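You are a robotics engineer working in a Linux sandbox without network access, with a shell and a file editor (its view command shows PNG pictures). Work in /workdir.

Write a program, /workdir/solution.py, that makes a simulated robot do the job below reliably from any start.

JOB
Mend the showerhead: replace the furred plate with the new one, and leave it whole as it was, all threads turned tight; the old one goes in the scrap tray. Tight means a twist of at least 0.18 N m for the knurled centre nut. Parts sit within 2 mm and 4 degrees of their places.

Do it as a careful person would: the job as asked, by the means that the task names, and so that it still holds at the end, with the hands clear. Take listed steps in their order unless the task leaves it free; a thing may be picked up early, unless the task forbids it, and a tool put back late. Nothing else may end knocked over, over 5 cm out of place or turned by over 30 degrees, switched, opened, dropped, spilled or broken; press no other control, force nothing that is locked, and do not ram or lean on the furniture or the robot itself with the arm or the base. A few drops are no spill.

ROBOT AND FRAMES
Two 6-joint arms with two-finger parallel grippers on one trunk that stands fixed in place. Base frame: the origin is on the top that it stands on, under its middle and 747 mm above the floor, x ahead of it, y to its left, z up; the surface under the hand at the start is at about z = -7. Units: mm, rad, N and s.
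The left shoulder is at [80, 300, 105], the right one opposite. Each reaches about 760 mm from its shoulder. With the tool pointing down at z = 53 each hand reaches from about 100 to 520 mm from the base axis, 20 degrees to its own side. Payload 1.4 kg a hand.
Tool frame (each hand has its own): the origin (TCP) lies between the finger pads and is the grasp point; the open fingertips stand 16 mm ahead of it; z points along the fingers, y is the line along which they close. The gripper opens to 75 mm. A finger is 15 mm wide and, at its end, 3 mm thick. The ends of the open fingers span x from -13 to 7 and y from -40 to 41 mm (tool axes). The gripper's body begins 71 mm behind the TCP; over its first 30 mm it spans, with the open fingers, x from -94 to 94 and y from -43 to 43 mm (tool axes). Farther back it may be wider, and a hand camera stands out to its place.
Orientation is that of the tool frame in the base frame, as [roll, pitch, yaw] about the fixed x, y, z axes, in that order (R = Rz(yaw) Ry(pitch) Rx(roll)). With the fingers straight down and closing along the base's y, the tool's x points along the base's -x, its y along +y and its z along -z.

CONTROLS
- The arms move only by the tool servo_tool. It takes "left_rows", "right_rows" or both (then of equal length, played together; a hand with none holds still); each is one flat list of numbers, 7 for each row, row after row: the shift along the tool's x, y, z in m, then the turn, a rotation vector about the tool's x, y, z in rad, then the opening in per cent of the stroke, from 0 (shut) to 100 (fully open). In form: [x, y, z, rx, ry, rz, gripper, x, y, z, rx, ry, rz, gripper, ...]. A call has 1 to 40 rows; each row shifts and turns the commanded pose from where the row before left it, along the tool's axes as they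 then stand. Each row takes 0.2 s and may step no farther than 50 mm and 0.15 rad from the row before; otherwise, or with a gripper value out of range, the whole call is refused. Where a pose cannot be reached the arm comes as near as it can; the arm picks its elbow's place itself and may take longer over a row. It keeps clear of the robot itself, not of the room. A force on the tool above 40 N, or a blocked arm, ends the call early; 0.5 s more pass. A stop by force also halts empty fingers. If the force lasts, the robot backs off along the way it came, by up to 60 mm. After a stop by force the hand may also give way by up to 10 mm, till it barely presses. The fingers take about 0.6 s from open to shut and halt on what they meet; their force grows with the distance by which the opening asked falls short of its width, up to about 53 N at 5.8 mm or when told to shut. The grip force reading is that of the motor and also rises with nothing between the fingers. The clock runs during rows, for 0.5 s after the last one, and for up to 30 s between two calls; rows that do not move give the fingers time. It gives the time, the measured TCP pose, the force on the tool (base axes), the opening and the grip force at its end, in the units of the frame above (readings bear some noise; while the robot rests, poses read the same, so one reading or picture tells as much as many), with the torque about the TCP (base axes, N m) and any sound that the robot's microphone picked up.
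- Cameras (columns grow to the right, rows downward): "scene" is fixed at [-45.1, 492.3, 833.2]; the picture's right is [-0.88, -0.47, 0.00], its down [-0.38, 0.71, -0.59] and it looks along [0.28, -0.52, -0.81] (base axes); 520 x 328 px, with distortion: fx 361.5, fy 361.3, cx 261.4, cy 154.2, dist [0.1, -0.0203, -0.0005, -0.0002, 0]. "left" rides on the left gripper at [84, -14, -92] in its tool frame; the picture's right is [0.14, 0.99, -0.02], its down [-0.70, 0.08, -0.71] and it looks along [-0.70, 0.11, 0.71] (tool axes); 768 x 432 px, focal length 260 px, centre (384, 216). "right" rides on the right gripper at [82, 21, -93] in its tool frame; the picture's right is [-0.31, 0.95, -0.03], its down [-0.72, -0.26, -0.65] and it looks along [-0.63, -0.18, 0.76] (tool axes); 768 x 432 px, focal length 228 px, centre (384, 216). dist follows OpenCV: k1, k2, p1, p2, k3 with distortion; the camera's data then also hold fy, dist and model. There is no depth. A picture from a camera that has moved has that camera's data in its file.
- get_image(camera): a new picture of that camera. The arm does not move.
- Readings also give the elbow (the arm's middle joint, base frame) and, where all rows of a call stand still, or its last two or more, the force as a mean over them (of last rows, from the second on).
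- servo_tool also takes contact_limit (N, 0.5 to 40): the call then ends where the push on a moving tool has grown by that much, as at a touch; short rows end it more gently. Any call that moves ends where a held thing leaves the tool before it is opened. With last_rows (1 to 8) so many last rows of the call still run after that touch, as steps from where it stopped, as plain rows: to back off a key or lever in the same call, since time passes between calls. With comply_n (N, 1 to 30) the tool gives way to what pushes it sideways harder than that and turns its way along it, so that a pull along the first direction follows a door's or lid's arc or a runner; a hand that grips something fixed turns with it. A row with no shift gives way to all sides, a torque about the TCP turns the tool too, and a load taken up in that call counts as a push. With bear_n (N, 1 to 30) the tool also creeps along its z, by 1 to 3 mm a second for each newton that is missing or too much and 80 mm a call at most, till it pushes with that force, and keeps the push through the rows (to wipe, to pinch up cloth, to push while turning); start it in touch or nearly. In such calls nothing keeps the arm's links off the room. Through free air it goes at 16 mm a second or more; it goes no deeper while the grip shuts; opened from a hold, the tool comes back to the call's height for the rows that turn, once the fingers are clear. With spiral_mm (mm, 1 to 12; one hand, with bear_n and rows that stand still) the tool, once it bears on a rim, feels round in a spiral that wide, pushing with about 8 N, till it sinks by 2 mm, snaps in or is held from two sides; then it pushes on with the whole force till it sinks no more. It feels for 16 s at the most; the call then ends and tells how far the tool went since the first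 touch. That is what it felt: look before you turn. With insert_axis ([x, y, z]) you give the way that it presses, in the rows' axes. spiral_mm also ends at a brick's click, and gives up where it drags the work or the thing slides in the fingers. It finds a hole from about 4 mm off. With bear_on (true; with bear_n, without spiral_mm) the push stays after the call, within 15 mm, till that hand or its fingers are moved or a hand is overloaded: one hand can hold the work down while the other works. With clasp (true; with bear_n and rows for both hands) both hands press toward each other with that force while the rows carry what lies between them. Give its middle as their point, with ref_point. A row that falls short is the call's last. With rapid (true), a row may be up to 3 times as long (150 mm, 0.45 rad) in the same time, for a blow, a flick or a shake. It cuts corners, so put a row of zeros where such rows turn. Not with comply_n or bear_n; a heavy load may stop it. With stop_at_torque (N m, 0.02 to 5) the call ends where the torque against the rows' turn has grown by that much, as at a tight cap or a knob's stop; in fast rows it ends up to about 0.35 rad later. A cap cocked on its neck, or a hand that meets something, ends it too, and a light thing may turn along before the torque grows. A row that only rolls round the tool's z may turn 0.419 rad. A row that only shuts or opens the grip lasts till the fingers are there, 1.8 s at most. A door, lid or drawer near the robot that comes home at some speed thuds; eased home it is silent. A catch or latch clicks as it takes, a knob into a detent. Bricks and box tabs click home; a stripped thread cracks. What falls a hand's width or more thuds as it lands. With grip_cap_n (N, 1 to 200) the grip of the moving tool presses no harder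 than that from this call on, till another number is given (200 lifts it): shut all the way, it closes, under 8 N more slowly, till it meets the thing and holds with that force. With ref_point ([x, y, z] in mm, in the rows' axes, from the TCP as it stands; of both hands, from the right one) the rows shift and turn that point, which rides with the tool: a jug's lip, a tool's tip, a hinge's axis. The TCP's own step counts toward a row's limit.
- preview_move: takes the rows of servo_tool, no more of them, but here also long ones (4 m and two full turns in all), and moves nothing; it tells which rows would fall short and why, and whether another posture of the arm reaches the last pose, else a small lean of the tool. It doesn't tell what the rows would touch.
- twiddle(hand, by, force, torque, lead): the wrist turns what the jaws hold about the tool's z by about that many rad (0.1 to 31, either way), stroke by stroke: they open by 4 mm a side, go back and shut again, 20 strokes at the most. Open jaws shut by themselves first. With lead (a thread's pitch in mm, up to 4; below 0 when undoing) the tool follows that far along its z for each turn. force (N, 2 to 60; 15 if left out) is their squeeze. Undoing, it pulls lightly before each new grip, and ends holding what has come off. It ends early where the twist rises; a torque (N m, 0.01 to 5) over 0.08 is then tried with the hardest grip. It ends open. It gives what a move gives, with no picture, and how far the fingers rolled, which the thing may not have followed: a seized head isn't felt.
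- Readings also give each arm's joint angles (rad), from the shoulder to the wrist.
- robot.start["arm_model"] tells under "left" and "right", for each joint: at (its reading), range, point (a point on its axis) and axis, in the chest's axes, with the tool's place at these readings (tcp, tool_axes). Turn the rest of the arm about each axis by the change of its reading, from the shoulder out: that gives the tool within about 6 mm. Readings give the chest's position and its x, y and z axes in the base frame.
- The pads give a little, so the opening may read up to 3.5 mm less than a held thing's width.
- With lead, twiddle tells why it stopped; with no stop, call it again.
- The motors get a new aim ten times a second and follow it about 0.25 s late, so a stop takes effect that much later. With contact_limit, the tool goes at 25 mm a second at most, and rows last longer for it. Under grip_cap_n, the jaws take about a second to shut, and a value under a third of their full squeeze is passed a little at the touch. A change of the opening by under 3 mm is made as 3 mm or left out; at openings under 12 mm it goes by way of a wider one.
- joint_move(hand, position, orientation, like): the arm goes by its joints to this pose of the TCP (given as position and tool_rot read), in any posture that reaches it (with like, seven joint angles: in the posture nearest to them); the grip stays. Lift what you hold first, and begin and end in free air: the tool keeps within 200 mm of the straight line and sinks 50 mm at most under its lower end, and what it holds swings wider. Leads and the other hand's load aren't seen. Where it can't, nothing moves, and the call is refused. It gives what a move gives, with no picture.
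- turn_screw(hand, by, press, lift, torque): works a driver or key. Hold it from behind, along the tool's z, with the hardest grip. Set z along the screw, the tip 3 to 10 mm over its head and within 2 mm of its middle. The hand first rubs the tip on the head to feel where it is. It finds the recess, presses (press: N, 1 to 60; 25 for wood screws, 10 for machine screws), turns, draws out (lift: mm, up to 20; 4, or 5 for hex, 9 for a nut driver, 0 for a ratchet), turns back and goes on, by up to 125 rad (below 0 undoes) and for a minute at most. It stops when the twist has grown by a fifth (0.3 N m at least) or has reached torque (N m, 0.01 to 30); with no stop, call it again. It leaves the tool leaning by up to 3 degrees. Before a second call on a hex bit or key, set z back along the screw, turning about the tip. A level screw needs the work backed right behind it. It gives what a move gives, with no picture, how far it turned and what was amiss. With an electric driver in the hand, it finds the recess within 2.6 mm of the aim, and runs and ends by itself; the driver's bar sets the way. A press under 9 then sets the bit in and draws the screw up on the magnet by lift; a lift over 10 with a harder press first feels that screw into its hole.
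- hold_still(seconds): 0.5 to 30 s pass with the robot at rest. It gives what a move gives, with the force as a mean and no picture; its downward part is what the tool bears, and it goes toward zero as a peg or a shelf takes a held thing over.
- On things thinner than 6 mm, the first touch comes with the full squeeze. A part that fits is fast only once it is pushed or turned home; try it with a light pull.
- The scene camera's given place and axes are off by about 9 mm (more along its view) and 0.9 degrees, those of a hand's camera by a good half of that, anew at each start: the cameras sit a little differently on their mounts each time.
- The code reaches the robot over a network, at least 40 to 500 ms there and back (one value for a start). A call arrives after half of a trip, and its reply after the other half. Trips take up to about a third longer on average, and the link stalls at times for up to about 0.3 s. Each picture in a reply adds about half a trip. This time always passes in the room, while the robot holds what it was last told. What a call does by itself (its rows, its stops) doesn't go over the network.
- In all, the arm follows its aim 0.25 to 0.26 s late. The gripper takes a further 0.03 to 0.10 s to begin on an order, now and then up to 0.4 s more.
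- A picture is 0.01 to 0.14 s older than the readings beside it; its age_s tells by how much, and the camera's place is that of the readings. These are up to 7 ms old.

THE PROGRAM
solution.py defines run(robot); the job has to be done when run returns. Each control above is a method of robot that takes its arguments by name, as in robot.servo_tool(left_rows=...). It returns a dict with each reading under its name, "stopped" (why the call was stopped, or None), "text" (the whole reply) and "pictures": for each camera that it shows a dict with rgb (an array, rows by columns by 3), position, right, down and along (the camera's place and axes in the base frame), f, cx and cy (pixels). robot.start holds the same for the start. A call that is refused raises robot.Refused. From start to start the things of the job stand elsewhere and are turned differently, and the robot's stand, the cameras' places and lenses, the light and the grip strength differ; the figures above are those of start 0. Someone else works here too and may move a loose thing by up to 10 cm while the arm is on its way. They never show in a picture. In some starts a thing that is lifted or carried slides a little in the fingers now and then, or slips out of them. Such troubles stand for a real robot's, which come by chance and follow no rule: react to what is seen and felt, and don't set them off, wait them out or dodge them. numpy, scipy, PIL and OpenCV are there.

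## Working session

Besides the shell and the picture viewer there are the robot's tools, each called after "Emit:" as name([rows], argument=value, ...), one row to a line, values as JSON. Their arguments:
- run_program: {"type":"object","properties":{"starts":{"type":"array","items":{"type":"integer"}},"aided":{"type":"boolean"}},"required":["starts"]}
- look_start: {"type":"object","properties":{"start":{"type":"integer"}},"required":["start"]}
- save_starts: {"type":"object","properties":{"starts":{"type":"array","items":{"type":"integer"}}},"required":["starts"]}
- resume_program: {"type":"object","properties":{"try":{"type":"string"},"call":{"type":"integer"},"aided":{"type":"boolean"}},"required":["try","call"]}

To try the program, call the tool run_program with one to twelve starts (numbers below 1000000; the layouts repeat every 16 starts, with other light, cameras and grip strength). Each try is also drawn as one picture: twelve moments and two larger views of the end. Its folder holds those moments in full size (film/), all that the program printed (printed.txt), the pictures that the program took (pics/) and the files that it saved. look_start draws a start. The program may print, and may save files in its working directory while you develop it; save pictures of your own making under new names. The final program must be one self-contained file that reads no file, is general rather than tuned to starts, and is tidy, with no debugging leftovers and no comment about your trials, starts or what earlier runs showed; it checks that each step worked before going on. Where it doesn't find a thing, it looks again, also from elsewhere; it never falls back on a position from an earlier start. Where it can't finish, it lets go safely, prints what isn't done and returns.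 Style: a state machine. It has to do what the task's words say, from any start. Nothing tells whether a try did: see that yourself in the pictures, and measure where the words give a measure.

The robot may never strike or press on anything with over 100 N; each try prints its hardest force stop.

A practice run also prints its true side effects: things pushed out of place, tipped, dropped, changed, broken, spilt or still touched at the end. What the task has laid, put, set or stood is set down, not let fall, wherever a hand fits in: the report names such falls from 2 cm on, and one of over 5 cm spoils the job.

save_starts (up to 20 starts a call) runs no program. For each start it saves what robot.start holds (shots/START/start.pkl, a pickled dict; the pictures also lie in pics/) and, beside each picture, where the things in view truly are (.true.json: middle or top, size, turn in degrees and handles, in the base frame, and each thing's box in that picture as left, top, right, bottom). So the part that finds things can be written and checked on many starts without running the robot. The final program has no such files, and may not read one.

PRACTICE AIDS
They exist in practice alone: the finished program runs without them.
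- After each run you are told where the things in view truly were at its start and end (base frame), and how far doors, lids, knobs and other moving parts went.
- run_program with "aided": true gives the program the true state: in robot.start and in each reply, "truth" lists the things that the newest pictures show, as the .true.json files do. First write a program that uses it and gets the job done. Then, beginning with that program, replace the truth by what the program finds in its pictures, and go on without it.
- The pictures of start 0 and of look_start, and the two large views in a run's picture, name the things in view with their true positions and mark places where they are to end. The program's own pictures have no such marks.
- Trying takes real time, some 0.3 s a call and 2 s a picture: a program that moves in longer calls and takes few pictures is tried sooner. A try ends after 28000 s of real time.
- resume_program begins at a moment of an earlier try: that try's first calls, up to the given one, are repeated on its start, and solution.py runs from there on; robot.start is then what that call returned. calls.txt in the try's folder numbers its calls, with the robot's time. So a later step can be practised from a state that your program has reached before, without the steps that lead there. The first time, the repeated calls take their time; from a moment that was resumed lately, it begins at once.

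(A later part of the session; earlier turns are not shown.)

```bash
cd /workdir && cat dev/parts/50_job.py
```

```text
# -------------------------------------------------------------------- the job

class State(Enum):
    """The steps in their order, each with what it has to achieve."""
    PREPARE = "calibrating the hand cameras"
    SURVEY = "finding the parts"
    MEASURE = "measuring the showerhead"
    UNSCREW = "unscrewing the nut"
    LAY_NUT = "laying the nut aside"
    TAKE_OLD = "taking the furred plate"
    SCRAP_OLD = "laying the furred plate in the tray"
    TAKE_NEW = "taking the new plate"
    FIT_NEW = "seating the new plate"
    TAKE_NUT = "taking the nut"
    START_NUT = "starting the nut on its thread"
    TIGHTEN = "tightening the nut"
    CHECK = "checking the finished work"
    DONE = "done"


class Job:
    """The state machine: each state has a method of its name that returns the next."""
    ATTEMPTS = 6

    def __init__(self, robot):
        link = Link(robot)
        self.arms = [Arm(link, "left"), Arm(link, "right")]
        self.bench = Bench(self.arms)
        self.state = State.PREPARE
        self.fitter = None       # the arm that works at the showerhead
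        self.seat_terms = None   # how the seated plate appears, over the heading
        self.nut_height = None   # of the nut's top over the plate's face, at scale 1

    def run(self):
        failures = Counter()
        while self.state is not State.DONE:
            note("state", state=self.state.name)  #DBG
            try:
                self.state = getattr(self, self.state.name.lower())()
            except Trouble as trouble:
                failures[self.state] += 1
                print(f"Trouble while {self.state.value}: {trouble}.")
                note("trouble", text=str(trouble))  #DBG
                if failures[self.state] == self.ATTEMPTS:
                    self.give_up(self.state)
                    return
        print("The showerhead is mended.")

    def give_up(self, state):
        states = list(State)
        print("Not done:", "; ".join(step.value for step in states[states.index(state):-1]))
        for arm in self.arms:
            try:
                if arm.load:
                    arm.touch(np.r_[arm.tcp[:2], self.bench.table])
                arm.open()
                arm.park()
            except Trouble as trouble:
                print(f"The {arm.name} arm could not be parked: {trouble}.")

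    # Helpers at the showerhead

    def seat(self, heading):
        """The middle and normal of the seated plate's face, as they appear at this heading."""
        eye, ray, normal = ([1, np.cos(heading), np.sin(heading)] @ self.seat_terms).reshape(3, 3)
        return eye + ray * self.bench.scale, normal / norm(normal)

    def set_scale(self, scale):
        bench = self.bench
        bench.scale = scale
        bench.head = bench.places[OLD] = self.seat(SWING)[0]
        bench.table = bench.head[2] - HEAD_HEIGHT * scale
        bench.places[NEW][2] = bench.table + bench.stature(NEW)

    def over_seat(self, heading, height):
        centre, normal = self.seat(heading)
        return centre + normal * height, self.fitter.pointing_down(centre, heading, normal)

    def see_seat(self, view, heading):
        """The plate that lies in the showerhead, or None."""
        centre, normal = self.seat(heading)
        plates = find_plates(view, centre, 25, self.bench.scale, normal=normal)
        note("seat", d=[(p.name, p.centre - centre, angle_between(p.normal, normal)) for p in plates])  #DBG
        return next((plate for plate in plates if norm(plate.centre - centre) < 6), None)

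    def see_nut_height(self, view, plate):
        """How high the nut's top stands on the plate's axis, and how enlarged it shows."""
        scale = self.bench.scale
        guess = plate.centre + plate.normal * (NUT_SEATED + 4) * scale
        nut = fit_nut(view, guess, scale, plate.normal, half=8)
        if not nut:
            raise Trouble("the nut does not show on its stud")
        lines = np.column_stack([plate.normal, view.origin - nut.centre])
        height, ratio = np.linalg.lstsq(lines, view.origin - plate.centre, rcond=None)[0]
        note("nutheight", height=height / scale, ratio=ratio, q=nut.quality)  #DBG
        return height / scale, ratio

    def gauge_nut(self, heading):
        """Update the nut's height from a picture."""
        view = self.fitter.look()
        plate = self.see_seat(view, heading)
        if not plate:
            raise Trouble("no plate shows in the showerhead")
        self.nut_height = self.see_nut_height(view, plate)[0]

    def nut_pose(self, heading, rise=0.0):
        bench = self.bench
        return self.over_seat(heading, self.nut_height * bench.scale + bench.grasp_height(NUT) + rise)

    def roll(self, start, end, lead=0.0, speed=0.145, **options):
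        """Turn the hand about the stud from one heading to another, rising by lead a turn."""
        headings = np.linspace(start, end, int(abs(end - start) / speed) + 2)
        poses = [self.nut_pose(at, lead * (at - start) / (2 * np.pi)) for at in headings]
        offset = self.fitter.tcp - poses[0][0]
        fix = self.fitter.tool @ self.fitter.leaned(*poses[0]).T
        poses = [(tcp + offset, fix @ tool) for tcp, tool in poses[1:]]
        return self.fitter.drive(self.fitter.rows_to(poses, angle_step=0.149), **options)

    def grip_nut_at(self, heading, force):
        """Bring the open fingers round the nut on its stud and shut them."""
        arm = self.fitter
        tcp, tool = self.nut_pose(heading)
        arm.open()
        if norm(arm.tcp - tcp) < 20:
            self.roll(arm.heading(arm.tcp, arm.tool), heading)
        else:
            arm.travel(tcp + UP * 26, tool)
            arm.settle(tcp + UP * 22, tool, tolerance=1.5)
        arm.settle(tcp, tool)
        self.bench.grip(arm, NUT, force)

    def nut_comes_off(self):
        """Pull lightly on the gripped nut, once it is near the top of the stud."""
        if self.nut_height < NUT_STARTED - 3:
            return False
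        return not self.fitter.touch(self.fitter.tcp + UP * 7, steer=False)

    # The states

    def prepare(self):
        for arm in self.arms:
            arm.hover(arm.polar(230, arm.azimuth(arm.tcp), 0), height=160)
            arm.park()
        for arm in self.arms:
            self.bench.make_way_for(arm)
            arm.calibrate()
        return State.SURVEY

    def survey(self):
        bench = self.bench
        for arm in self.arms:
            bench.survey(arm)
        if len(bench.places) < 2 or not bench.tray:
            raise Trouble("the plates and the tray were not all seen")
        bench.head = bench.places[OLD]
        self.fitter = bench.nearest_arm(bench.head)
        return State.MEASURE

    def measure(self):
        """Level the arm on the head; views from three sides give its size and place."""
        arm, bench = self.fitter, self.bench
        bench.make_way_for(arm)
        views, plates, headings = [], [], np.array([0, -SWING, 0, SWING])
        for heading, height in zip(headings, (90, 65, 65, 65)):
            place = bench.places[OLD]
            pose = place + UP * height, arm.pointing_down(place, heading)
            arm.travel(*pose, height=lambda point: place[2] + 65)
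            arm.open(STROKE)
            views.append(arm.look())
            plates.append(bench.see(views[-1], OLD, place, 60))
            if not plates[-1]:
                raise Trouble("the furred plate does not show from above")
            if len(plates) == 1:
                arm.level_on(plates[0])
        views, plates, headings = views[1:], plates[1:], headings[1:]
        self.nut_height, bench.nut_bloom = np.median(list(map(self.see_nut_height, views, plates)), axis=0)
        eyes = np.array([view.origin for view in views])
        rays = ([plate.centre for plate in plates] - eyes) / bench.scale
        terms = np.column_stack([np.ones(3), np.cos(headings), np.sin(headings)])
        self.seat_terms = np.linalg.solve(terms, np.hstack([eyes, rays, [p.normal for p in plates]]))
        spread = rays - rays.mean(0)
        self.set_scale(-np.sum(spread * eyes) / np.sum(spread ** 2))
        note("measure", scale=bench.scale, table=bench.table)  #DBG
        bench.look_at_tray(bench.nearest_arm(bench.tray.centre))
        bench.map_bare_mat(arm)
        return State.UNSCREW

    def unscrew(self):
        arm, bench, widths = self.fitter, self.bench, []
        for stroke in range(40):
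            self.grip_nut_at(-SWING, FIRM_GRIP if stroke < 2 else LIGHT_GRIP)
            widths.append(arm.width + PAD_GIVE)
            self.set_scale(np.mean(widths) / NUT_WIDTH)
            self.roll(-SWING, SWING, PITCH)
            self.nut_height += PITCH * SWING / np.pi
            if self.nut_comes_off():
                arm.load, bench.places[NUT] = Seen(NUT, UP * bench.grasp_height(NUT), -UP), arm.tcp
                note("measure", scale=bench.scale, table=bench.table)  #DBG
                note("off", height=self.nut_height)  #DBG
                return State.LAY_NUT
            if stroke % 4 == 3:
                self.gauge_nut(SWING)
        raise Trouble("the nut does not come off")

    def lay_nut(self):
        arm, bench = self.fitter, self.bench
        if not arm.load:
            bench.take(arm, NUT)
        bench.lay(arm, *bench.bare_spot(arm, NUT_WIDTH / 2, (bench.head + arm.polar(250, 0, 0)) / 2, [arm]))
        return State.TAKE_OLD

    def pass_over(self, arm):
        """Lay the held plate where the other arm can take it."""
        bench = self.bench
        near = np.array([200.0, 0, 0])
        bench.lay(arm, *bench.bare_spot(arm, PLATE_RADIUS * bench.scale, near, self.arms))

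    def arm_for(self, name, wanted):
        """The wanted arm if it reaches the part, else the nearest."""
        place = self.bench.places[name]
        return wanted if apart(place, wanted.base) < REACH else self.bench.nearest_arm(place)

    def take_old(self):
        bench = self.bench
        if norm(bench.places[OLD] - bench.head) < 15:
            arm = self.fitter
            plate = bench.take(arm, OLD, SWING)
            note("taught", d=plate.centre - self.seat(SWING)[0])  #DBG
            clear = arm.tcp + plate.normal * (STUD_TOP + 20) * bench.scale
            arm.drive(arm.rows_to([(clear, arm.tool)], step=4))
        else:
            bench.take(self.arm_for(OLD, bench.nearest_arm(bench.tray.centre)), OLD)
        return State.SCRAP_OLD

    def holder(self):
        return next((arm for arm in self.arms if arm.load), None)

    def scrap_old(self):
        arm, bench = self.holder(), self.bench
        if not arm:
            return State.TAKE_OLD
        if apart(bench.tray.centre, arm.base) > REACH:
            self.pass_over(arm)
            return State.TAKE_OLD
        heading = bench.look_at_tray(arm)[1]
        bench.lay(arm, np.r_[bench.tray.centre[:2], bench.table + 4], heading, TRAY_RIM + 8)
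        return State.TAKE_NEW if self.old_is_scrapped(arm) else State.TAKE_OLD

    def old_is_scrapped(self, arm):
        bench = self.bench
        plate = bench.see(bench.look_at_tray(arm)[0], OLD, bench.places[OLD], 140)
        note("scrapped", room=plate and bench.tray.room_around(plate.centre))  #DBG
        return (plate is not None and angle_between(plate.normal, UP) < 0.12
                and bench.tray.room_around(plate.centre) > 0.7 * PLATE_RADIUS)

    def take_new(self):
        self.bench.take(self.arm_for(NEW, self.fitter), NEW)
        return State.FIT_NEW

    def fit_new(self):
        arm, bench = self.holder(), self.bench
        if arm is not self.fitter:
            if arm:
                self.pass_over(arm)
            return State.TAKE_NEW
        centre, normal = self.seat(SWING)
        entry = (STUD_TOP + PLATE_THICKNESS) * bench.scale
        bench.carry(arm, *bench.pose_for_load(arm, centre + normal * (entry + 20), SWING, normal))
        bench.see_load(arm)
        home, tool = bench.pose_for_load(arm, centre, SWING, normal)
        for gap in (12, 7, 3):
            arm.settle(home + normal * (entry + gap), tool, tolerance=0.5, tries=3)
        note("entry", err=arm.tcp - home - normal * (entry + 3))  #DBG
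        if not arm.touch(home + normal * (entry - 4)):
            arm.touch(home - normal * 15, steer=False)
        note("in", err=arm.tcp - home)  #DBG
        if (arm.tcp - home) @ normal > 2.5:
            arm.drive([np.zeros(6)] * 10, bear_n=8, spiral_mm=5)
            note("spiral", err=arm.tcp - home)  #DBG
        if (bench.see_load(arm).centre - centre) @ normal > 12:
            raise Trouble("the plate did not go over the stud")
        bench.places[NEW] = centre
        arm.open(STROKE)
        arm.settle(*self.over_seat(SWING, 60), tries=2)
        plate = self.see_seat(arm.look(), SWING)
        if not plate or abs((plate.centre - centre) @ normal) > 2:
            raise Trouble("the plate does not lie on its seat")
        return State.TAKE_NUT

    def take_nut(self):
        self.bench.take(self.fitter, NUT)
        return State.START_NUT

    def start_nut(self):
        arm, bench = self.fitter, self.bench
        if not arm.load:
            return State.TAKE_NUT
        centre, normal = self.seat(SWING)
        entry = (STUD_TOP + NUT_HEIGHT) * bench.scale
        bench.carry(arm, *bench.pose_for_load(arm, centre + normal * (entry + 20), SWING, normal))
        for gap in (10, 6, 3):
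            view = arm.look()
            bench.see_load(arm, view)
            plate = self.see_seat(view, SWING)
            if plate:
                centre, normal = plate.centre, plate.normal
            home, tool = bench.pose_for_load(arm, centre + normal * entry, SWING, normal)
            arm.settle(home + normal * gap, tool, tolerance=0.5, tries=3)
        arm.touch(home - normal * 15)
        note("on", err=arm.tcp - home)  #DBG
        self.gauge_nut(SWING)
        if self.nut_height > NUT_STARTED + 1.5:
            arm.drive([np.zeros(6)] * 10, bear_n=5, spiral_mm=4)
            self.gauge_nut(SWING)
            note("spiral", err=arm.tcp - home)  #DBG
        self.roll(SWING, -SWING, bear_n=4)
        note("started", err=arm.tcp - home)  #DBG
        if not arm.touch(arm.tcp + UP * 7, steer=False):
            raise Trouble("the thread did not catch")
        self.gauge_nut(-SWING)
        arm.open()
        return State.TIGHTEN

    def tighten(self):
        arm = self.fitter
        for stroke in range(40):
            self.grip_nut_at(SWING, LIGHT_GRIP)
            stopped = self.roll(SWING, -SWING, PITCH, stop_at_torque=0.18)
            heading = arm.heading(arm.tcp, arm.tool)
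            self.nut_height -= PITCH * (SWING - heading) / (2 * np.pi)
            note("stroke", stopped=stopped, twist=arm.twist, heading=heading, force=arm.read("contact_force"))  #DBG
            if stopped or stroke % 4 == 3:
                self.gauge_nut(heading)
            if stopped and self.nut_height < NUT_SEATED + 1 and self.pull_tight():
                return State.CHECK
        raise Trouble("the nut does not come tight")

    def pull_tight(self):
        """Turn on in small steps till the twist is there."""
        arm = self.fitter
        self.grip_nut_at(SWING, FIRM_GRIP)
        for _ in range(25):
            arm.drive([np.r_[0, 0, 0, 0, 0, 0.025]])
            note("tight", twist=arm.twist, heading=arm.heading(arm.tcp, arm.tool))  #DBG
            if arm.twist > TIGHT_TORQUE:
                return True
        return False

    def check(self):
        arm, bench = self.fitter, self.bench
        arm.open(STROKE)
        arm.travel(*self.over_seat(SWING, 65))
        self.gauge_nut(SWING)
        if not self.old_is_scrapped(bench.nearest_arm(bench.tray.centre)):
            raise Trouble("the furred plate does not lie in the tray")
        for arm in self.arms:
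            arm.park()
        return State.DONE


def run(robot):
    Job(robot).run()
```

```bash
cd /workdir && cat dev/parts/30_arm.py
```

```text
# --------------------------------------------------------------------- motion

class Chain:
    """The kinematics of an arm's six moving joints."""
    ELBOW, WRIST = 2, 3   # the joints that bound the reach of a hand that points down

    def __init__(self, model, chest):
        self.moving = [k for k, (low, high) in enumerate(model["range"]) if high > low]
        self.at, self.range, self.points, self.axes = (
            np.array(model[key])[self.moving] for key in ("at", "range", "point", "axis"))
        self.points += chest
        self.tcp = np.array(model["tcp"]) + chest
        self.tool = Rotation.from_matrix(np.transpose(model["tool_axes"])).as_matrix()

    def forward(self, angles):
        """The TCP, the tool's axes and the Jacobian."""
        frame, shift, axes, points = np.eye(3), np.zeros(3), [], []
        joints = turn(self.axes * (angles - self.at)[:, None])
        for joint, axis, point in zip(joints, self.axes, self.points):
            axes.append(frame @ axis)
            points.append(frame @ point + shift)
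            frame, shift = frame @ joint, shift + frame @ (point - joint @ point)
        tcp = frame @ self.tcp + shift
        return tcp, frame @ self.tool, np.hstack([np.cross(axes, tcp - points), axes]).T

    def overreach(self, tcp, tool, angles):
        """By how much the pose overstrains wrist or elbow, solved from the given angles."""
        weights = np.repeat([1.0, 200.0], 3)
        for _ in range(20):
            at, frame, jacobian = self.forward(angles)
            miss = weights * np.r_[tcp - at, rotvec_of(tool @ frame.T)]
            if norm(miss) < 0.1:
                return max(angles[self.WRIST] + 0.03 - self.range[self.WRIST, 1],
                           0.3 * (0.6 - angles[self.ELBOW]))
            jacobian *= weights[:, None]
            change = np.linalg.solve(jacobian.T @ jacobian + np.eye(6), jacobian.T @ miss)
            angles = angles + change * min(1.0, 0.4 / abs(change).max())
        return np.inf


class Link:
    """The robot with its newest readings."""

    def __init__(self, robot):
        self.robot, self.readings = robot, robot.start

    def call(self, control, **arguments):
        try:
            reply = getattr(self.robot, control)(**arguments)
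        except self.robot.Refused as refusal:
            raise Trouble(f"{control} was refused: {refusal}") from refusal
        if "left_position" in reply:
            self.readings = reply
        return reply


def rows_through(poses, step, angle_step):
    """Servo rows (mm and rad, in the tool's axes) that lead from pose to pose."""
    rows = []
    for (start, frame), (end, last) in zip(poses, poses[1:]):
        rotation = rotvec_of(frame.T @ last)
        count = int(max(norm(end - start) / step, norm(rotation) / angle_step)) + 1
        for k in range(count):
            rows.append(np.r_[(end - start) @ frame @ turn(rotation * k / count), rotation] / count)
    return rows


class Arm:
    """One arm.  Its tool's axes are "levelled": freed of the tilt in the readings."""

    def __init__(self, link, name):
        self.link, self.name = link, name
        start = link.robot.start
        self.chain = Chain(start["arm_model"][name], np.array(start["chest position"]))
        self.base = self.chain.points[0] * [1, 1, 0]
        self.side = np.sign(self.base[1])
        self.mount_shift = np.zeros(3)
        self.tilt_fix = np.zeros(3)   # a rotation vector in the axes of the arm's plane
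        self.opening = STROKE         # as ordered
        self.grip_width = 0.0         # where the fingers halted when they last shut
        self.load = None              # the held part as a Seen in the tool frame

    # Readings and geometry

    def read(self, key):
        return np.array(self.link.readings[f"{self.name}_{key}"], float)

    @property
    def tcp(self):
        return self.read("position")

    @property
    def tool(self):
        return self.levelling(self.tcp) @ Rotation.from_euler("xyz", self.read("tool_rot")).as_matrix()

    @property
    def width(self):
        return float(self.read("gripper_width"))

    @property
    def twist(self):
        """The torque against a tightening turn."""
        return float(-self.read("torque") @ self.tool[:, 2])

    def azimuth(self, point):
        return np.arctan2(point[1] - self.base[1], point[0] - self.base[0])

    def polar(self, radius, azimuth, height):
        return self.base + [radius * np.cos(azimuth), radius * np.sin(azimuth), height]

    def levelling(self, point):
        return turn(turn(UP * self.azimuth(point)) @ self.tilt_fix)

    def level_on(self, plate):
        """Take a plate that lies flat, as just seen, for the true horizontal."""
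        self.tilt_fix += rotvec_of(swing(plate.normal, UP)) @ turn(UP * self.azimuth(self.tcp))

    def pointing_down(self, point, heading, normal=UP):
        return swing(UP, normal) @ turn(UP * (self.azimuth(point) + heading)) @ np.diag([-1.0, 1, -1])

    def heading(self, tcp, tool):
        ahead = -(swing(-tool[:, 2], UP) @ tool[:, 0]) @ turn(UP * self.azimuth(tcp))
        return np.arctan2(ahead[1], ahead[0])

    def leaned(self, tcp, tool):
        """The tool, leaned outward as far as the arm's reach demands."""
        chain, azimuth = self.chain, self.azimuth(tcp)
        guess = chain.at.copy()
        guess[0] += (azimuth - self.azimuth(chain.tcp)) * chain.axes[0, 2]
        guess[-1] += self.heading(tcp, tool) * chain.axes[-1, 2]
        for _ in range(10):
            excess = max(chain.overreach(tcp, frame, guess)
                         for frame in (tool, self.levelling(tcp).T @ tool))
            if excess < 0.005:
                break
            tool = turn(turn(UP * azimuth) @ [0, -0.6 * min(excess, 0.15), 0]) @ tool
        return tool

    def rows_to(self, poses, step=40.0, angle_step=0.145):
        poses = [(self.tcp, self.tool)] + [(tcp, self.leaned(tcp, tool)) for tcp, tool in poses]
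        return rows_through([(tcp, self.levelling(tcp).T @ tool) for tcp, tool in poses], step, angle_step)

    def packed(self, rows):
        opening = 100 * self.opening / STROKE
        return {f"{self.name}_rows": [float(x) for row in rows
                                      for x in (*row[:3] / 1000, *row[3:], opening)]}

    def heading_along(self, point, line):
        """The heading that sets the tool's x along a line, within the wrist's range."""
        return (np.arctan2(line[1], line[0]) - self.azimuth(point) + 1.25) % np.pi - 1.25

    def clear_heading(self, tcp):
        """A heading in which the hand comes straight down on tcp, clear of the robot."""
        headings = self.side * np.array([0, -0.6, 0.6, -1.2, 1.2, -1.7, 1.7])
        for margin, height in ((25, 40), (12, 20), (4, 5)):
            for heading in headings:
                tool = self.pointing_down(tcp, heading)
                if angle_between(self.leaned(tcp + UP * height, tool)[:, 2], -UP) > 0.02:
                    continue
                around = margin * np.array([[1, 0, -0.3], [0, 1, -0.3], [-1, 0, -0.3], [0, -1, -0.3]])
                poses = [(tcp + shift, tool) for shift in (UP * 100, *around)]
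                reply = self.link.call("preview_move", **self.packed(self.rows_to(poses, 2000, 4)))
                if "every row is in reach" in reply["text"]:
                    return heading
        return None

    # Plain moves

    def drive(self, rows, **options):
        """Run rows.  True if they ended at the touch or torque that the options ask for."""
        for first in range(0, len(rows), 40):
            reply = self.link.call("servo_tool", **self.packed(rows[first:first + 40]), **options)
            if self.load and self.width < self.grip_width - 4:
                name = self.load.name
                self.open()
                raise Loss(name, self.tcp, "slipped out of the fingers")
            if reply["stopped"]:
                if options.keys() & {"stop_at_torque", "spiral_mm"}:
                    return True
                raise Trouble(f"the {self.name} arm was {reply['stopped']}")
        return False

    def settle(self, tcp, tool, tolerance=0.8, tries=6):
        """Close in on a pose in free air; each try takes up more of the joints' friction."""
        for _ in range(tries):
            self.drive(self.rows_to([(tcp, tool)], step=20))
            if self.read("contact_force")[2] > CONTACT_FORCE:
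                self.drive(self.rows_to([(self.tcp + UP * 9, tool)]))
                break
            if apart(self.tcp, tcp) < tolerance and abs(self.tcp[2] - tcp[2]) < 1.5 * tolerance:
                break

    def travel(self, tcp, tool, height=lambda point: TRAVEL_HEIGHT):
        """Go across at the height that each point of the way needs, then straight to the pose."""
        start, level = self.tcp, min(self.tcp[2], tcp[2])
        first, last = self.heading(start, self.tool), self.heading(tcp, tool)
        nearest = min(apart(start, self.base), apart(tcp, self.base), 200)
        step = 15 if self.load else 35
        way = []
        for share in np.linspace(0, 1, int(max(apart(start, tcp) / step, abs(last - first) / 0.1)) + 2):
            point = start + share * (tcp - start)
            point = self.polar(max(apart(point, self.base), nearest), self.azimuth(point), 0)
            point[2] = max(height(point), level)
            normal = -(1 - share) * self.tool[:, 2] - share * tool[:, 2]
            way.append((point, self.pointing_down(point, first + share * (last - first), normal)))
        poses = [way[0]]
        for (here, frame), (there, next_frame) in zip(way, way[1:]):
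            if there[2] > here[2]:
                poses.append((np.r_[here[:2], there[2]], frame))
            elif there[2] < here[2]:
                poses.append((np.r_[there[:2], here[2]], next_frame))
            poses.append((there, next_frame))
        self.drive(self.rows_to([*poses, (tcp, tool)], 1.2 * step))

    def hover(self, point, heading=0.0, height=TRAVEL_HEIGHT):
        point = np.r_[point[:2], height]
        self.travel(point, self.pointing_down(point, heading))

    def park(self):
        self.hover(self.polar(200, 0.7 * self.side, 0), height=160)

    def touch(self, tcp, steer=True):
        """Go up or down toward tcp in steps till something holds the hand back.  False if nothing does."""
        tool, way = self.tool, np.sign(tcp[2] - self.tcp[2])
        for _ in range(60):
            before = self.tcp
            if (tcp[2] - before[2]) * way < 1:
                return False
            sideways = np.clip(0.6 * (tcp - before)[:2], -1, 1) * steer
            self.drive(self.rows_to([(before + np.r_[sideways, 4 * way], tool if steer else self.tool)]))
            if -self.read("contact_force")[2] * way > CONTACT_FORCE and abs(self.tcp[2] - before[2]) < 2:
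                break
        self.drive(self.rows_to([(self.tcp - UP * 5 * way, self.tool)]))
        return True

    def open(self, width=GRASP_OPENING):
        self.opening, self.load = width, None
        self.drive([np.zeros(6)])

    def shut(self, force=LIGHT_GRIP):
        self.opening = 0.0
        self.drive([np.zeros(6)] * 2, grip_cap_n=force)
        self.grip_width = self.width

    def look(self):
        picture = dict(self.link.call("get_image", camera=self.name)["pictures"][self.name])
        fix = self.levelling(self.tcp)
        picture.update({key: fix @ picture[key] for key in ("right", "down", "along")},
                       position=self.tcp + fix @ (picture["position"] - self.tcp))
        note("view", arm=self.name, tilt=self.tilt_fix.copy(), shift=self.mount_shift)  #DBG
        return View(picture, self.tcp, self.tool, self.width, self.mount_shift)

    def calibrate(self):
        """Find the camera's place against the fingertips; two backgrounds have to agree."""
        shifts = []
        for radius, azimuth, heading in ((190, 0.6, 0), (190, 0.3, 0), (190, 0, 0), (190, -0.4, 0),
                                         (220, -0.8, -0.8), (250, -0.2, 1.4), (250, 0.3, 1.4),
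                                         (250, 0.7, -1.2), (190, 0.9, -0.4)):
            self.hover(self.polar(radius, azimuth * self.side, 0), heading * self.side, 130)
            self.open(STROKE)
            opened = self.look()
            self.shut()
            shift = find_mount_shift(opened, self.look())
            note("mount", arm=self.name, shift=shift)  #DBG
            if shift is not None:
                shifts.append(shift)
                agreeing = [other for other in shifts if norm(other - shift) < 1.0]
                if len(agreeing) > 1:
                    self.mount_shift = self.mount_shift + np.mean(agreeing, axis=0)
                    return
        raise Trouble(f"the {self.name} camera does not show its fingertips")
```

```bash
cd /workdir && cat dev/parts/20_view.py dev/parts/22_plate.py dev/parts/24_nut.py dev/parts/26_tray.py
```

```text
# --------------------------------------------------------------------- vision

class View:
    """A hand camera's picture, as log colours, with the pose it was taken from."""

    def __init__(self, picture, tcp, tool, width, mount_shift):
        self.log = np.log(picture["rgb"].astype(np.float32) + 8.0)
        self.tcp, self.tool, self.width = tcp, tool, width
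        self.origin = np.asarray(picture["position"]) + tool @ mount_shift
        axes = np.column_stack([picture[k] for k in ("right", "down", "along")])
        self.axes = Rotation.from_matrix(axes).as_matrix()
        self.focal = picture["f"]
        self.middle = np.array([picture["cx"], picture["cy"]]) - 0.5
        fingers = np.array([[[10, side * (width / 2 + y), z] for y in (6, 9, 12) for side in (-1, 1)]
                            for z in (-30, -35, -40, -45)])
        self.grey = np.median(self.sample(tcp + fingers @ tool.T), axis=(0, 1))

    def project(self, points):
        local = (points - self.origin) @ self.axes
        return local[..., :2] / np.maximum(local[..., 2:], 1.0) * self.focal + self.middle

    def sample(self, points):
        """Log colours at a 2-D array of points in space."""
        pixels = np.clip(self.project(points), -9, 9999).astype(np.float32)
        return cv2.remap(self.log, pixels, None, cv2.INTER_LINEAR,
                         borderMode=cv2.BORDER_REPLICATE)

    def shows(self, points):
        pixels = self.project(points)
        return ((pixels > 1) & (pixels < np.array(self.log.shape[1::-1]) - 2)).all(-1)

    def on_mat(self, points):
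        """Where the green mat shows.  The grey fingers give the white balance."""
        green = np.array([-0.65, 1.0, -0.35])
        mat = max(np.percentile((self.log[::4, ::4] - self.grey) @ green, 80), 0.08)
        return (blur((self.sample(points) - self.grey) @ green, 1.0) > 0.45 * mat) & self.shows(points)


def plane_grid(centre, half, step, axes=np.eye(3)):
    """Points of a square on the plane spanned by the first two axes."""
    ticks = np.arange(-round(half / step), round(half / step) + 1) * step
    return centre + ticks[:, None, None] * axes[:, 0] + ticks[None, :, None] * axes[:, 1]


def wedge_tip(contrast, mask):
    """Row and column of the top of a wedge, to a fraction of a pixel."""
    rows, cols = np.nonzero(mask)
    top = rows.min()
    level = 0.5 * np.median(contrast[top + 8:top + 24][mask[top + 8:top + 24]])
    near = cv2.dilate(mask.astype(np.uint8), np.ones((7, 7))) > 0
    solid = near & (contrast > level)
    top = np.argmax(solid.sum(1) >= 4)
    return np.array([top - 0.5, np.nonzero(solid[top:top + 4])[1].mean()])


def find_mount_shift(opened, shut):
    """How far the camera sits from its given place, in the tool frame.

    The two views differ only in the opening.  Returns None unless all three
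    fingertips (two open, one shut) stand out and agree with each other.
    """
    step, half = 0.25, 70.0
    camera = (opened.origin - opened.tcp) @ opened.tool
    corner = TIP_CORNER * [1, 0, 1]
    ray = (corner - camera) * [1, 0, 1]
    axes = np.column_stack([np.cross(ray, [0, 1, 0]) / norm(ray), [0, 1, 0]])
    grid = plane_grid(corner, half, step, axes)[180:400]
    light = [blur(v.sample(v.tcp + grid @ v.tool.T), 1.5).max(-1) for v in (opened, shut)]
    change = light[1] - light[0]
    change -= np.median(change)
    tips = []
    for contrast, wanted in ((change, 2), (-change, 1)):
        mask = cv2.morphologyEx((contrast > 0.15).astype(np.uint8), cv2.MORPH_OPEN, np.ones((5, 5)))
        count, labels, stats, _ = cv2.connectedComponentsWithStats(mask)
        wedges = [k for k in 1 + np.argsort(-stats[1:, 4])[:wanted]
                  if stats[k, 1] > 0 and stats[k, 3] > 30 and stats[k, 4] > 600]
        if len(wedges) < wanted:
            return None
        tips += [grid[0, 0] + axes @ wedge_tip(contrast, labels == k) * step for k in wedges]
    one, other, both = tips
    ratio = (opened.width + 2 * TIP_CORNER[1]) / norm(one - other)
    level = abs((one - other) @ axes[:, 0]) < 2.5
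    if not (level and 0.7 < ratio < 1.35 and norm((one + other) / 2 - both) < 1.0):
        return None
    return corner - ((one + other + 2 * both) / 4 - camera) * ratio - camera


@dataclass
class Seen:
    """A round part: the middle and normal of a plate's nozzle face or the nut's top."""
    name: str
    centre: np.ndarray
    normal: np.ndarray
    quality: float = 1.0

    @property
    def upright(self):
        return self.normal[2] > 0.5

    @property
    def on_side(self):
        return abs(self.normal[2]) <= 0.5


NOZZLES = np.array([[radius * np.cos(a), radius * np.sin(a), 0.0]
                    for radius, count in NOZZLE_RINGS
                    for a in np.arange(count) * 2 * np.pi / count])


def nozzle_response(colours, step):
    """Nozzles are bluer than the face around them, on the old plate and the new."""
    blue = colours[..., 2] - colours[..., 0]
    size = int(4.5 / step) * 2 + 1
    disc = cv2.getStructuringElement(cv2.MORPH_ELLIPSE, (size, size))
    dots = cv2.morphologyEx(blur(blue, 0.7 / step), cv2.MORPH_TOPHAT, disc)
    return blur(dots, 1.2 / step) - blur(dots, 2.4 / step)


def ring_candidates(view, centre, axes, half, scales):
    """Places on a plane that show rings of dots: (score, centre, scale, phase)."""
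    grid = plane_grid(centre, half + 50, 1.0, axes)
    dots = nozzle_response(view.sample(grid), 1.0) * view.shows(grid)
    dots /= np.sqrt(blur(dots ** 2, 4.0)) + 0.003
    size = fft.next_fast_len(len(grid))
    spectrum = fft.fft2(dots, (size, size))
    ticks = np.fft.fftfreq(size, 1 / size).astype(np.float32)
    radii = np.hypot(ticks[:, None], ticks[None, :])
    angles = np.arctan2(ticks[None, :], ticks[:, None])
    found = []
    for scale in scales:
        waves = []
        for radius, count in NOZZLE_RINGS[1:]:
            near = abs(radii - radius * scale) < 3
            ring = np.exp(-0.5 * (radii[near] - radius * scale) ** 2)
            kernel = np.zeros((size, size), np.complex64)
            kernel[near] = ring / ring.sum() * np.exp(1j * count * angles[near])
            waves.append(fft.ifft2(spectrum * fft.fft2(kernel))[50:len(grid) - 50, 50:len(grid) - 50])
        score = np.sqrt(abs(waves[0]) * abs(waves[1]))
        for i, j in np.argwhere((score > 0.2) & (score == cv2.dilate(score, np.ones((15, 15))))):
            phases = (np.angle(waves[1][i, j]) + 2 * np.pi * np.arange(3)) / 36
            phase = max(phases, key=lambda a: np.cos(24 * a - np.angle(waves[0][i, j])))
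            found.append((score[i, j], grid[i + 50, j + 50], scale, phase))
    return sorted(found, key=lambda candidate: -candidate[0])


def fit_plate(view, centre, axes, scale):
    """Refine a plate's pose on its nozzles.  None if too few of them agree."""
    step, half = 0.4, 50.0
    ticks = np.arange(-6, 7)
    cells = np.round((NOZZLES[:, :2] + half) / step).astype(int)
    for tolerance in (1.0, 0.5, 0.25, 0.2):
        grid = plane_grid(centre, half, step, axes * scale)
        dots = nozzle_response(view.sample(grid), step)
        model, spots = [], []
        for nozzle, (i, j) in zip(NOZZLES, cells):
            window = dots[i - 6:i + 7, j - 6:j + 7]
            a, b = np.unravel_index(window.argmax(), window.shape)
            if 0 < a < 12 and 0 < b < 12 and window[a, b] > 0.005 and view.shows(grid[i, j]):
                weight = np.maximum(window - 0.6 * window[a, b], 0)
                shift = np.array([weight.sum(1) @ ticks, weight.sum(0) @ ticks]) / weight.sum()
                model.append(nozzle * scale)
                spots.append(grid[i, j] + axes[:, :2] @ shift * step * scale)
        if len(model) < 28:
            return None
        model, rays = np.array(model), np.array(spots) - view.origin

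        def misses(x):
            frame = turn(x[3:] / 50) @ axes
            eye, along = (view.origin - centre - x[:3]) @ frame, rays @ frame
            return (eye - along * eye[2] / along[:, 2:] - model)[:, :2].ravel()

        fit = least_squares(misses, np.zeros(6), loss="cauchy", f_scale=tolerance, max_nfev=30)
        centre, axes = centre + fit.x[:3], turn(fit.x[3:] / 50) @ axes
    good = np.hypot(*fit.fun.reshape(-1, 2).T) < 0.55
    if good.sum() < 32:
        return None
    on = view.sample((centre + model[good] @ axes.T)[None])[0]
    beside = model[good] * (1 - 4.5 * scale / np.linalg.norm(model[good], axis=1))[:, None]
    red, green, blue = np.median(on - view.sample((centre + beside @ axes.T)[None])[0], axis=0)
    if red < -0.03 and green - red > 0.07 and green > 0.5 * red:
        name = NEW
    elif red > 0 and blue > 0.06:
        name = OLD
    else:
        return None
    seen = Seen(name, centre, axes[:, 2], good.sum() / len(NOZZLES))
    seen.dbg = (red, green, blue, np.median(np.hypot(*fit.fun.reshape(-1, 2).T)[good]))  #DBG
    return seen


def find_plates(view, centre, half, scale, spread=0.11, normal=UP):
    """Plates whose faces lie about in the given plane, within half of centre."""
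    axes = swing(UP, normal)
    steps = round(spread / 0.035)
    scales = scale * np.exp(0.035 * np.arange(-steps, steps + 1))
    plates, failures = [], 0
    for _, spot, size, phase in ring_candidates(view, centre, axes, half, scales):
        spot = view.origin + (spot - view.origin) * scale / size
        if any(angle_between(spot - view.origin, p.centre - view.origin) < 0.08 for p in plates):
            continue
        plate = fit_plate(view, spot, axes @ turn(UP * phase), scale)
        if plate:
            plate.score = _  #DBG
            plates.append(plate)
        else:
            failures += 1
            if failures == 10:
                break
    return plates


def circle_scores(colours, radii):
    """For each radius, how well the edges around each pixel follow that circle."""
    light = blur(np.exp(0.5 * colours), 1.0)
    slopes = [cv2.Sobel(light, cv2.CV_32F, *order, scale=1 / 8) for order in ((0, 1), (1, 0))]
    edges = (slopes[0] + 1j * slopes[1]) ** 2
    power = abs(edges).sum(-1)
    edges = edges.sum(-1) / (0.5 * power + blur(power, 2.5) + 0.002)
    ticks = np.arange(-int(max(radii)) - 3, int(max(radii)) + 4)
    offsets = ticks[:, None] + 1j * ticks[None, :]
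    scores = []
    for radius in radii:
        ring = np.exp(-0.5 * ((abs(offsets) - radius) / 0.7) ** 2)
        kernel = ring / ring.sum() * np.exp(2j * np.angle(offsets))
        scores.append(sum(cv2.filter2D(part(edges).astype(np.float32), -1, part(kernel))
                          for part in (np.real, np.imag)))
    return np.array(scores)


def fit_nut(view, centre, scale, normal=UP, half=6.0):
    """The nut's top, a circle of known size, within half of centre."""
    step, sizes = 0.4, np.arange(0.88, 1.13, 0.01)
    grid = plane_grid(centre, half + 20, step, swing(UP, normal))
    scores = circle_scores(view.sample(grid), NUT_TOP_RADIUS * scale * sizes / step)
    scores, grid = scores[:, 50:-50, 50:-50], grid[50:-50, 50:-50]
    weight = np.maximum(scores - 0.9 * scores.max(), 0)
    if scores.max() < 0.3:
        return None
    weight /= weight.sum()
    spot, size = np.tensordot(weight.sum(0), grid), weight.sum((1, 2)) @ sizes
    return Seen(NUT, view.origin + (spot - view.origin) / size, normal, scores.max())


def fit_flat_nut(view, centre, scale, half=10.0):
    """A nut that lies on its foot, or on its top so that the bore shows."""
    nut = fit_nut(view, centre, scale, half=half)
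    if not nut or nut.quality < 0.58:
        return None
    grid = plane_grid(nut.centre, 12, 0.4)
    edges = np.hypot(*np.gradient(blur(view.sample(grid).mean(-1), 1.5)))
    radii = apart(grid, nut.centre)
    if edges[radii < 4.5].mean() > edges[(radii > 6.5) & (radii < 11)].mean() + 0.055:
        nut.centre = view.origin + (nut.centre - view.origin) * NUT_FOOT_RADIUS / NUT_TOP_RADIUS
        nut.normal = -UP
    return nut


def fit_nut_on_side(view, centre):
    """A nut on its side shows only its knurls, as stripes along its axis, level with centre."""
    grid = plane_grid(centre, 36, 0.5)
    slopes = np.gradient(blur(view.sample(grid)[..., 0], 1.0))
    edges = (slopes[0] + 1j * slopes[1]) ** 2
    edges /= abs(edges) + 0.003
    density = blur(abs(edges), 10.0)
    peak = np.unravel_index((density - 2e-4 * apart(grid, centre) ** 2).argmax(), density.shape)
    weight = np.maximum(density - 0.7 * density[peak], 1e-9) * (apart(grid, grid[peak]) < 14)
    weight /= weight.sum()
    stripes = -np.sum(weight * edges)
    if density[peak] < 0.5 or abs(stripes) < 0.15:
        return None
    return Seen(NUT, np.tensordot(weight, grid), turn(UP * np.angle(stripes) / 2)[:, 0], density[peak])


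def find_nut(view, earlier, floor, half, scale):
    """The nut, whichever way it lies, where an earlier view from the same pose shows bare mat."""
    step, top = 2.0, floor + UP * NUT_HEIGHT * scale
    grid = plane_grid(top, half, step)
    covered = cv2.erode(np.float32(earlier.on_mat(grid)), np.ones((5, 5))) * ~view.on_mat(grid)
    radii = apart(plane_grid(np.zeros(3), 36, step), np.zeros(3)) / scale
    disc, ring = radii < 9, (radii > 24) & (radii < 32)
    score = cv2.filter2D(covered, -1, disc / disc.sum() - ring / ring.sum())
    peaks = (score > 0.65) & (score == cv2.dilate(score, np.ones((15, 15))))
    spots = grid[peaks][np.argsort(-score[peaks])[:5]]
    nearer = (view.origin[2] - floor[2] - 0.85 * NUT_WIDTH * scale) / (view.origin[2] - top[2])
    return (best_of(fit_flat_nut(view, spot, scale) for spot in spots)
            or best_of(fit_nut_on_side(view, view.origin + (spot - view.origin) * nearer) for spot in spots))


@dataclass
class Tray:
    """The square, red scrap tray; its centre is level with the rim."""
    centre: np.ndarray
    size: float
    yaw: float
    quality: float

    def room_around(self, point):
        """How far inside the rim a point lies."""
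        return self.size / 2 - abs((point - self.centre) @ turn(UP * self.yaw))[..., :2].max(-1)


def find_tray(view, centre, half, sizes=TRAY_SIZES):
    """The square that covers the red and spares the mat; part of it may be hidden."""
    step = 3.0 if half < 200 else 6.0
    grid = plane_grid(centre, half + 120, step)
    colours = view.sample(grid) - view.grey
    red = (blur(colours[..., 0] - colours[..., 1], 0.7) > 0.45) & view.shows(grid)
    inside = (red - 2.0 * view.on_mat(grid) - 0.1 * ~red).astype(np.float32)
    prior = -1e-4 * apart(grid, centre) - (apart(grid, centre) > half)
    best = None
    for size in sizes:
        for yaw in np.radians(np.arange(0, 90, 5)):
            across = abs(plane_grid(np.zeros(3), 150, step) @ turn(UP * yaw)).max(-1)
            square = np.clip((size / 2 - across) / step + 0.5, 0, 1)
            border = (across < size / 2 + 20) - square
            score = cv2.filter2D(inside, -1, square) - cv2.filter2D(np.float32(red), -1, border)
            score = score / square.sum() + prior
            cell = np.unravel_index(score.argmax(), score.shape)
            if score[cell] > (best.quality if best else 0.15):
                best = Tray(grid[cell], size, yaw, score[cell])
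    return best
```

```bash
cd /workdir; cat dev/debug_tail.py; cat dev/res.py; cat dev/smoke.py; cat dev/summ.py
```

```text
import pickle, copy, traceback, dataclasses, zlib
LOG, NOTES, SNAPS, JOBS, RESUME = [], [], [], [], None
def _plain(v):
    return (type(v).__name__, dataclasses.asdict(v)) if dataclasses.is_dataclass(v) else ('Arm', v.name) if isinstance(v, Arm) else ('', v)
def _snap(job):
    f = lambda o, skip: {k: _plain(v) for k, v in vars(o).items() if k not in skip}
    return zlib.compress(pickle.dumps([f(job, ('arms', 'bench', 'state')), f(job.bench, ('arms', 'cells'))] + [f(a, ('link', 'chain')) for a in job.arms] + [f(a.chain, ()) for a in job.arms]))
def _restore(job, blob):
    for o, d in zip([job, job.bench, *job.arms, *[a.chain for a in job.arms]], pickle.loads(zlib.decompress(blob))):
        for k, (t, v) in d.items():
            setattr(o, k, v if not t else [a for a in job.arms if a.name == v][0] if t == 'Arm' else globals()[t](**v))
def note(kind, **kw):
    NOTES.append((len(LOG) - 1, kind, {k: (dataclasses.asdict(v) if dataclasses.is_dataclass(v) else copy.deepcopy(v)) for k, v in kw.items()}))
    if kind == 'state':
        SNAPS.append((kw['state'], len(LOG) - 1, _snap(JOBS[0])))
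def _strip(r):
    return {k: ({c: {a: b for a, b in p.items() if a != 'rgb'} for c, p in v.items()} if k == 'pictures' else v) for k, v in r.items()}
def true(prefix):
    for e in LOG[::-1]:
        for t in e[2].get('truth') or []:
            if t['name'].startswith(prefix) and 'centre' in t: return t
class Spy:
    def __init__(s, robot):
        s.r, s.start, s.Refused = robot, robot.start, robot.Refused
        LOG.append(('start', {}, _strip(robot.start), ''))
    def __getattr__(s, name):
        def f(**kw):
            o = getattr(s.r, name)(**kw); LOG.append((name, kw, _strip(o), '')); return o
        return f
def experiment(job):
    job.run()
def run(robot):
    try:
        job = Job(Spy(robot)); JOBS.append(job)
        if RESUME: _restore(job, RESUME[1]); job.state = State[RESUME[0]]
        experiment(job)
    except Exception: print('\n'.join(l[:150] for l in traceback.format_exc().splitlines() if '^^' not in l)[-400:])
    finally:
        pickle.dump((LOG, NOTES), open('log2.pkl', 'wb')); pickle.dump(SNAPS, open('snaps.pkl', 'wb'))
import sys,pickle,os
d=sys.argv[1]; st,k=(sys.argv[2].split(':')+['0'])[:2]
s=[x for x in pickle.load(open(f'runs/{d}/snaps.pkl','rb')) if x[0]==st][int(k)]
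os.system('dev/build.sh >/dev/null')
with open('solution.py','a') as f:
    f.write(f'\nRESUME=({st!r},{s[2]!r})\n')
    for e in sys.argv[3:]: f.write(open(e).read())
print('resume',d,'call',s[1])
# replays a logged run against solution.py as far as the calls agree in kind; checks for undefined names
import runpy,pickle,os,sys,ast,builtins,cv2
from util import picfile
src=open('/workdir/solution.py').read(); tree=ast.parse(src)
names={n.id for n in ast.walk(tree) if isinstance(n,ast.Name) and isinstance(n.ctx,ast.Load)}
defs={n.id for n in ast.walk(tree) if isinstance(n,ast.Name) and not isinstance(n.ctx,ast.Load)}|{n.name for n in ast.walk(tree) if isinstance(n,(ast.FunctionDef,ast.ClassDef,ast.ExceptHandler))}|{n.arg for n in ast.walk(tree) if isinstance(n,ast.arg)}|{a.asname or a.name for n in ast.walk(tree) if isinstance(n,(ast.Import,ast.ImportFrom)) for a in n.names}
print('undefined',names-defs-set(dir(builtins)))
d='/workdir/runs/017_start112'; L,N=pickle.load(open(d+'/log2.pkl','rb'))
class End(BaseException): pass
class R:
    start=L[0][2]; Refused=KeyError; i=0
    def __getattr__(s,n):
        def f(**kw):
            R.i+=1
            if R.i>=len(L) or L[R.i][0]!=n or R.i>int((sys.argv+[60])[1]): raise End
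            o=dict(L[R.i][2])
            if n=='get_image': o['pictures']={c:dict(p,rgb=cv2.imread(picfile(d,L,R.i))[...,::-1]) for c,p in o['pictures'].items()}
            return o
        return f
os.chdir('/tmp')
try: runpy.run_path('/workdir/solution.py')['run'](R())
except End: pass
print('replayed',R.i)
from util import *
import sys,glob
for d in sorted(glob.glob(f'runs/{sys.argv[1]}_*'),key=lambda d:int(d.split('start')[1])):
    L,N=load2(d); g=lambda k:[x for i,t,x in N if t==k]
    t=truth(L,'furred plate'); s=f"{d[14:]}: s {t['size'][0]/90 if t else 0:.3f}"
    for m in g('measure'): s+=f"/{m['scale']:.3f} tab {m['table']:.0f}"
    W=[x['width'] for x in g('grip') if x['name']=='nut']; s+=f" wn {np.mean(W[:14]):.2f} hub "+fmt([x['width'] for x in g('grip') if x['name']!='nut'])
    s+=' lay '+fmt([x['err'][2].round() for x in g('lay')])
    for k in('taught','in','spiral','on','started'): s+=''.join(f" {k[:3]}"+fmt(list(x.values())[0]) for x in g(k))
    s+=' tq'+fmt([round(x['twist'],2) for x in g('tight')][-7:]); nh=g('nutheight')
    if nh: s+=f" nh {nh[1]['height']:.1f}>{nh[-1]['height']:.1f}"
    s+=' room'+fmt([round(x['room']) for x in g('spot')])
    print(s)
    prev=None
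    for i,k,x in N:
        if k=='grip': prev=None
        if k=='load':
            l=x['load']
            if prev is not None and (np.linalg.norm(l['centre']-prev['centre'])>2 or np.linalg.norm(l['normal']-prev['normal'])>.05): print('    slide',i,fmt(prev),fmt(l))
            prev=l
        if k=='trouble': print('    TROUBLE',i,x['text'][:100])
    for i,e in enumerate(L):
        for k,v in e[2].items():
            if e[0]=='servo_tool' and ('out of reach' in k or 'sound' in k or 'heard' in k): print('    ',i,k[:30],str(v)[:110])
```

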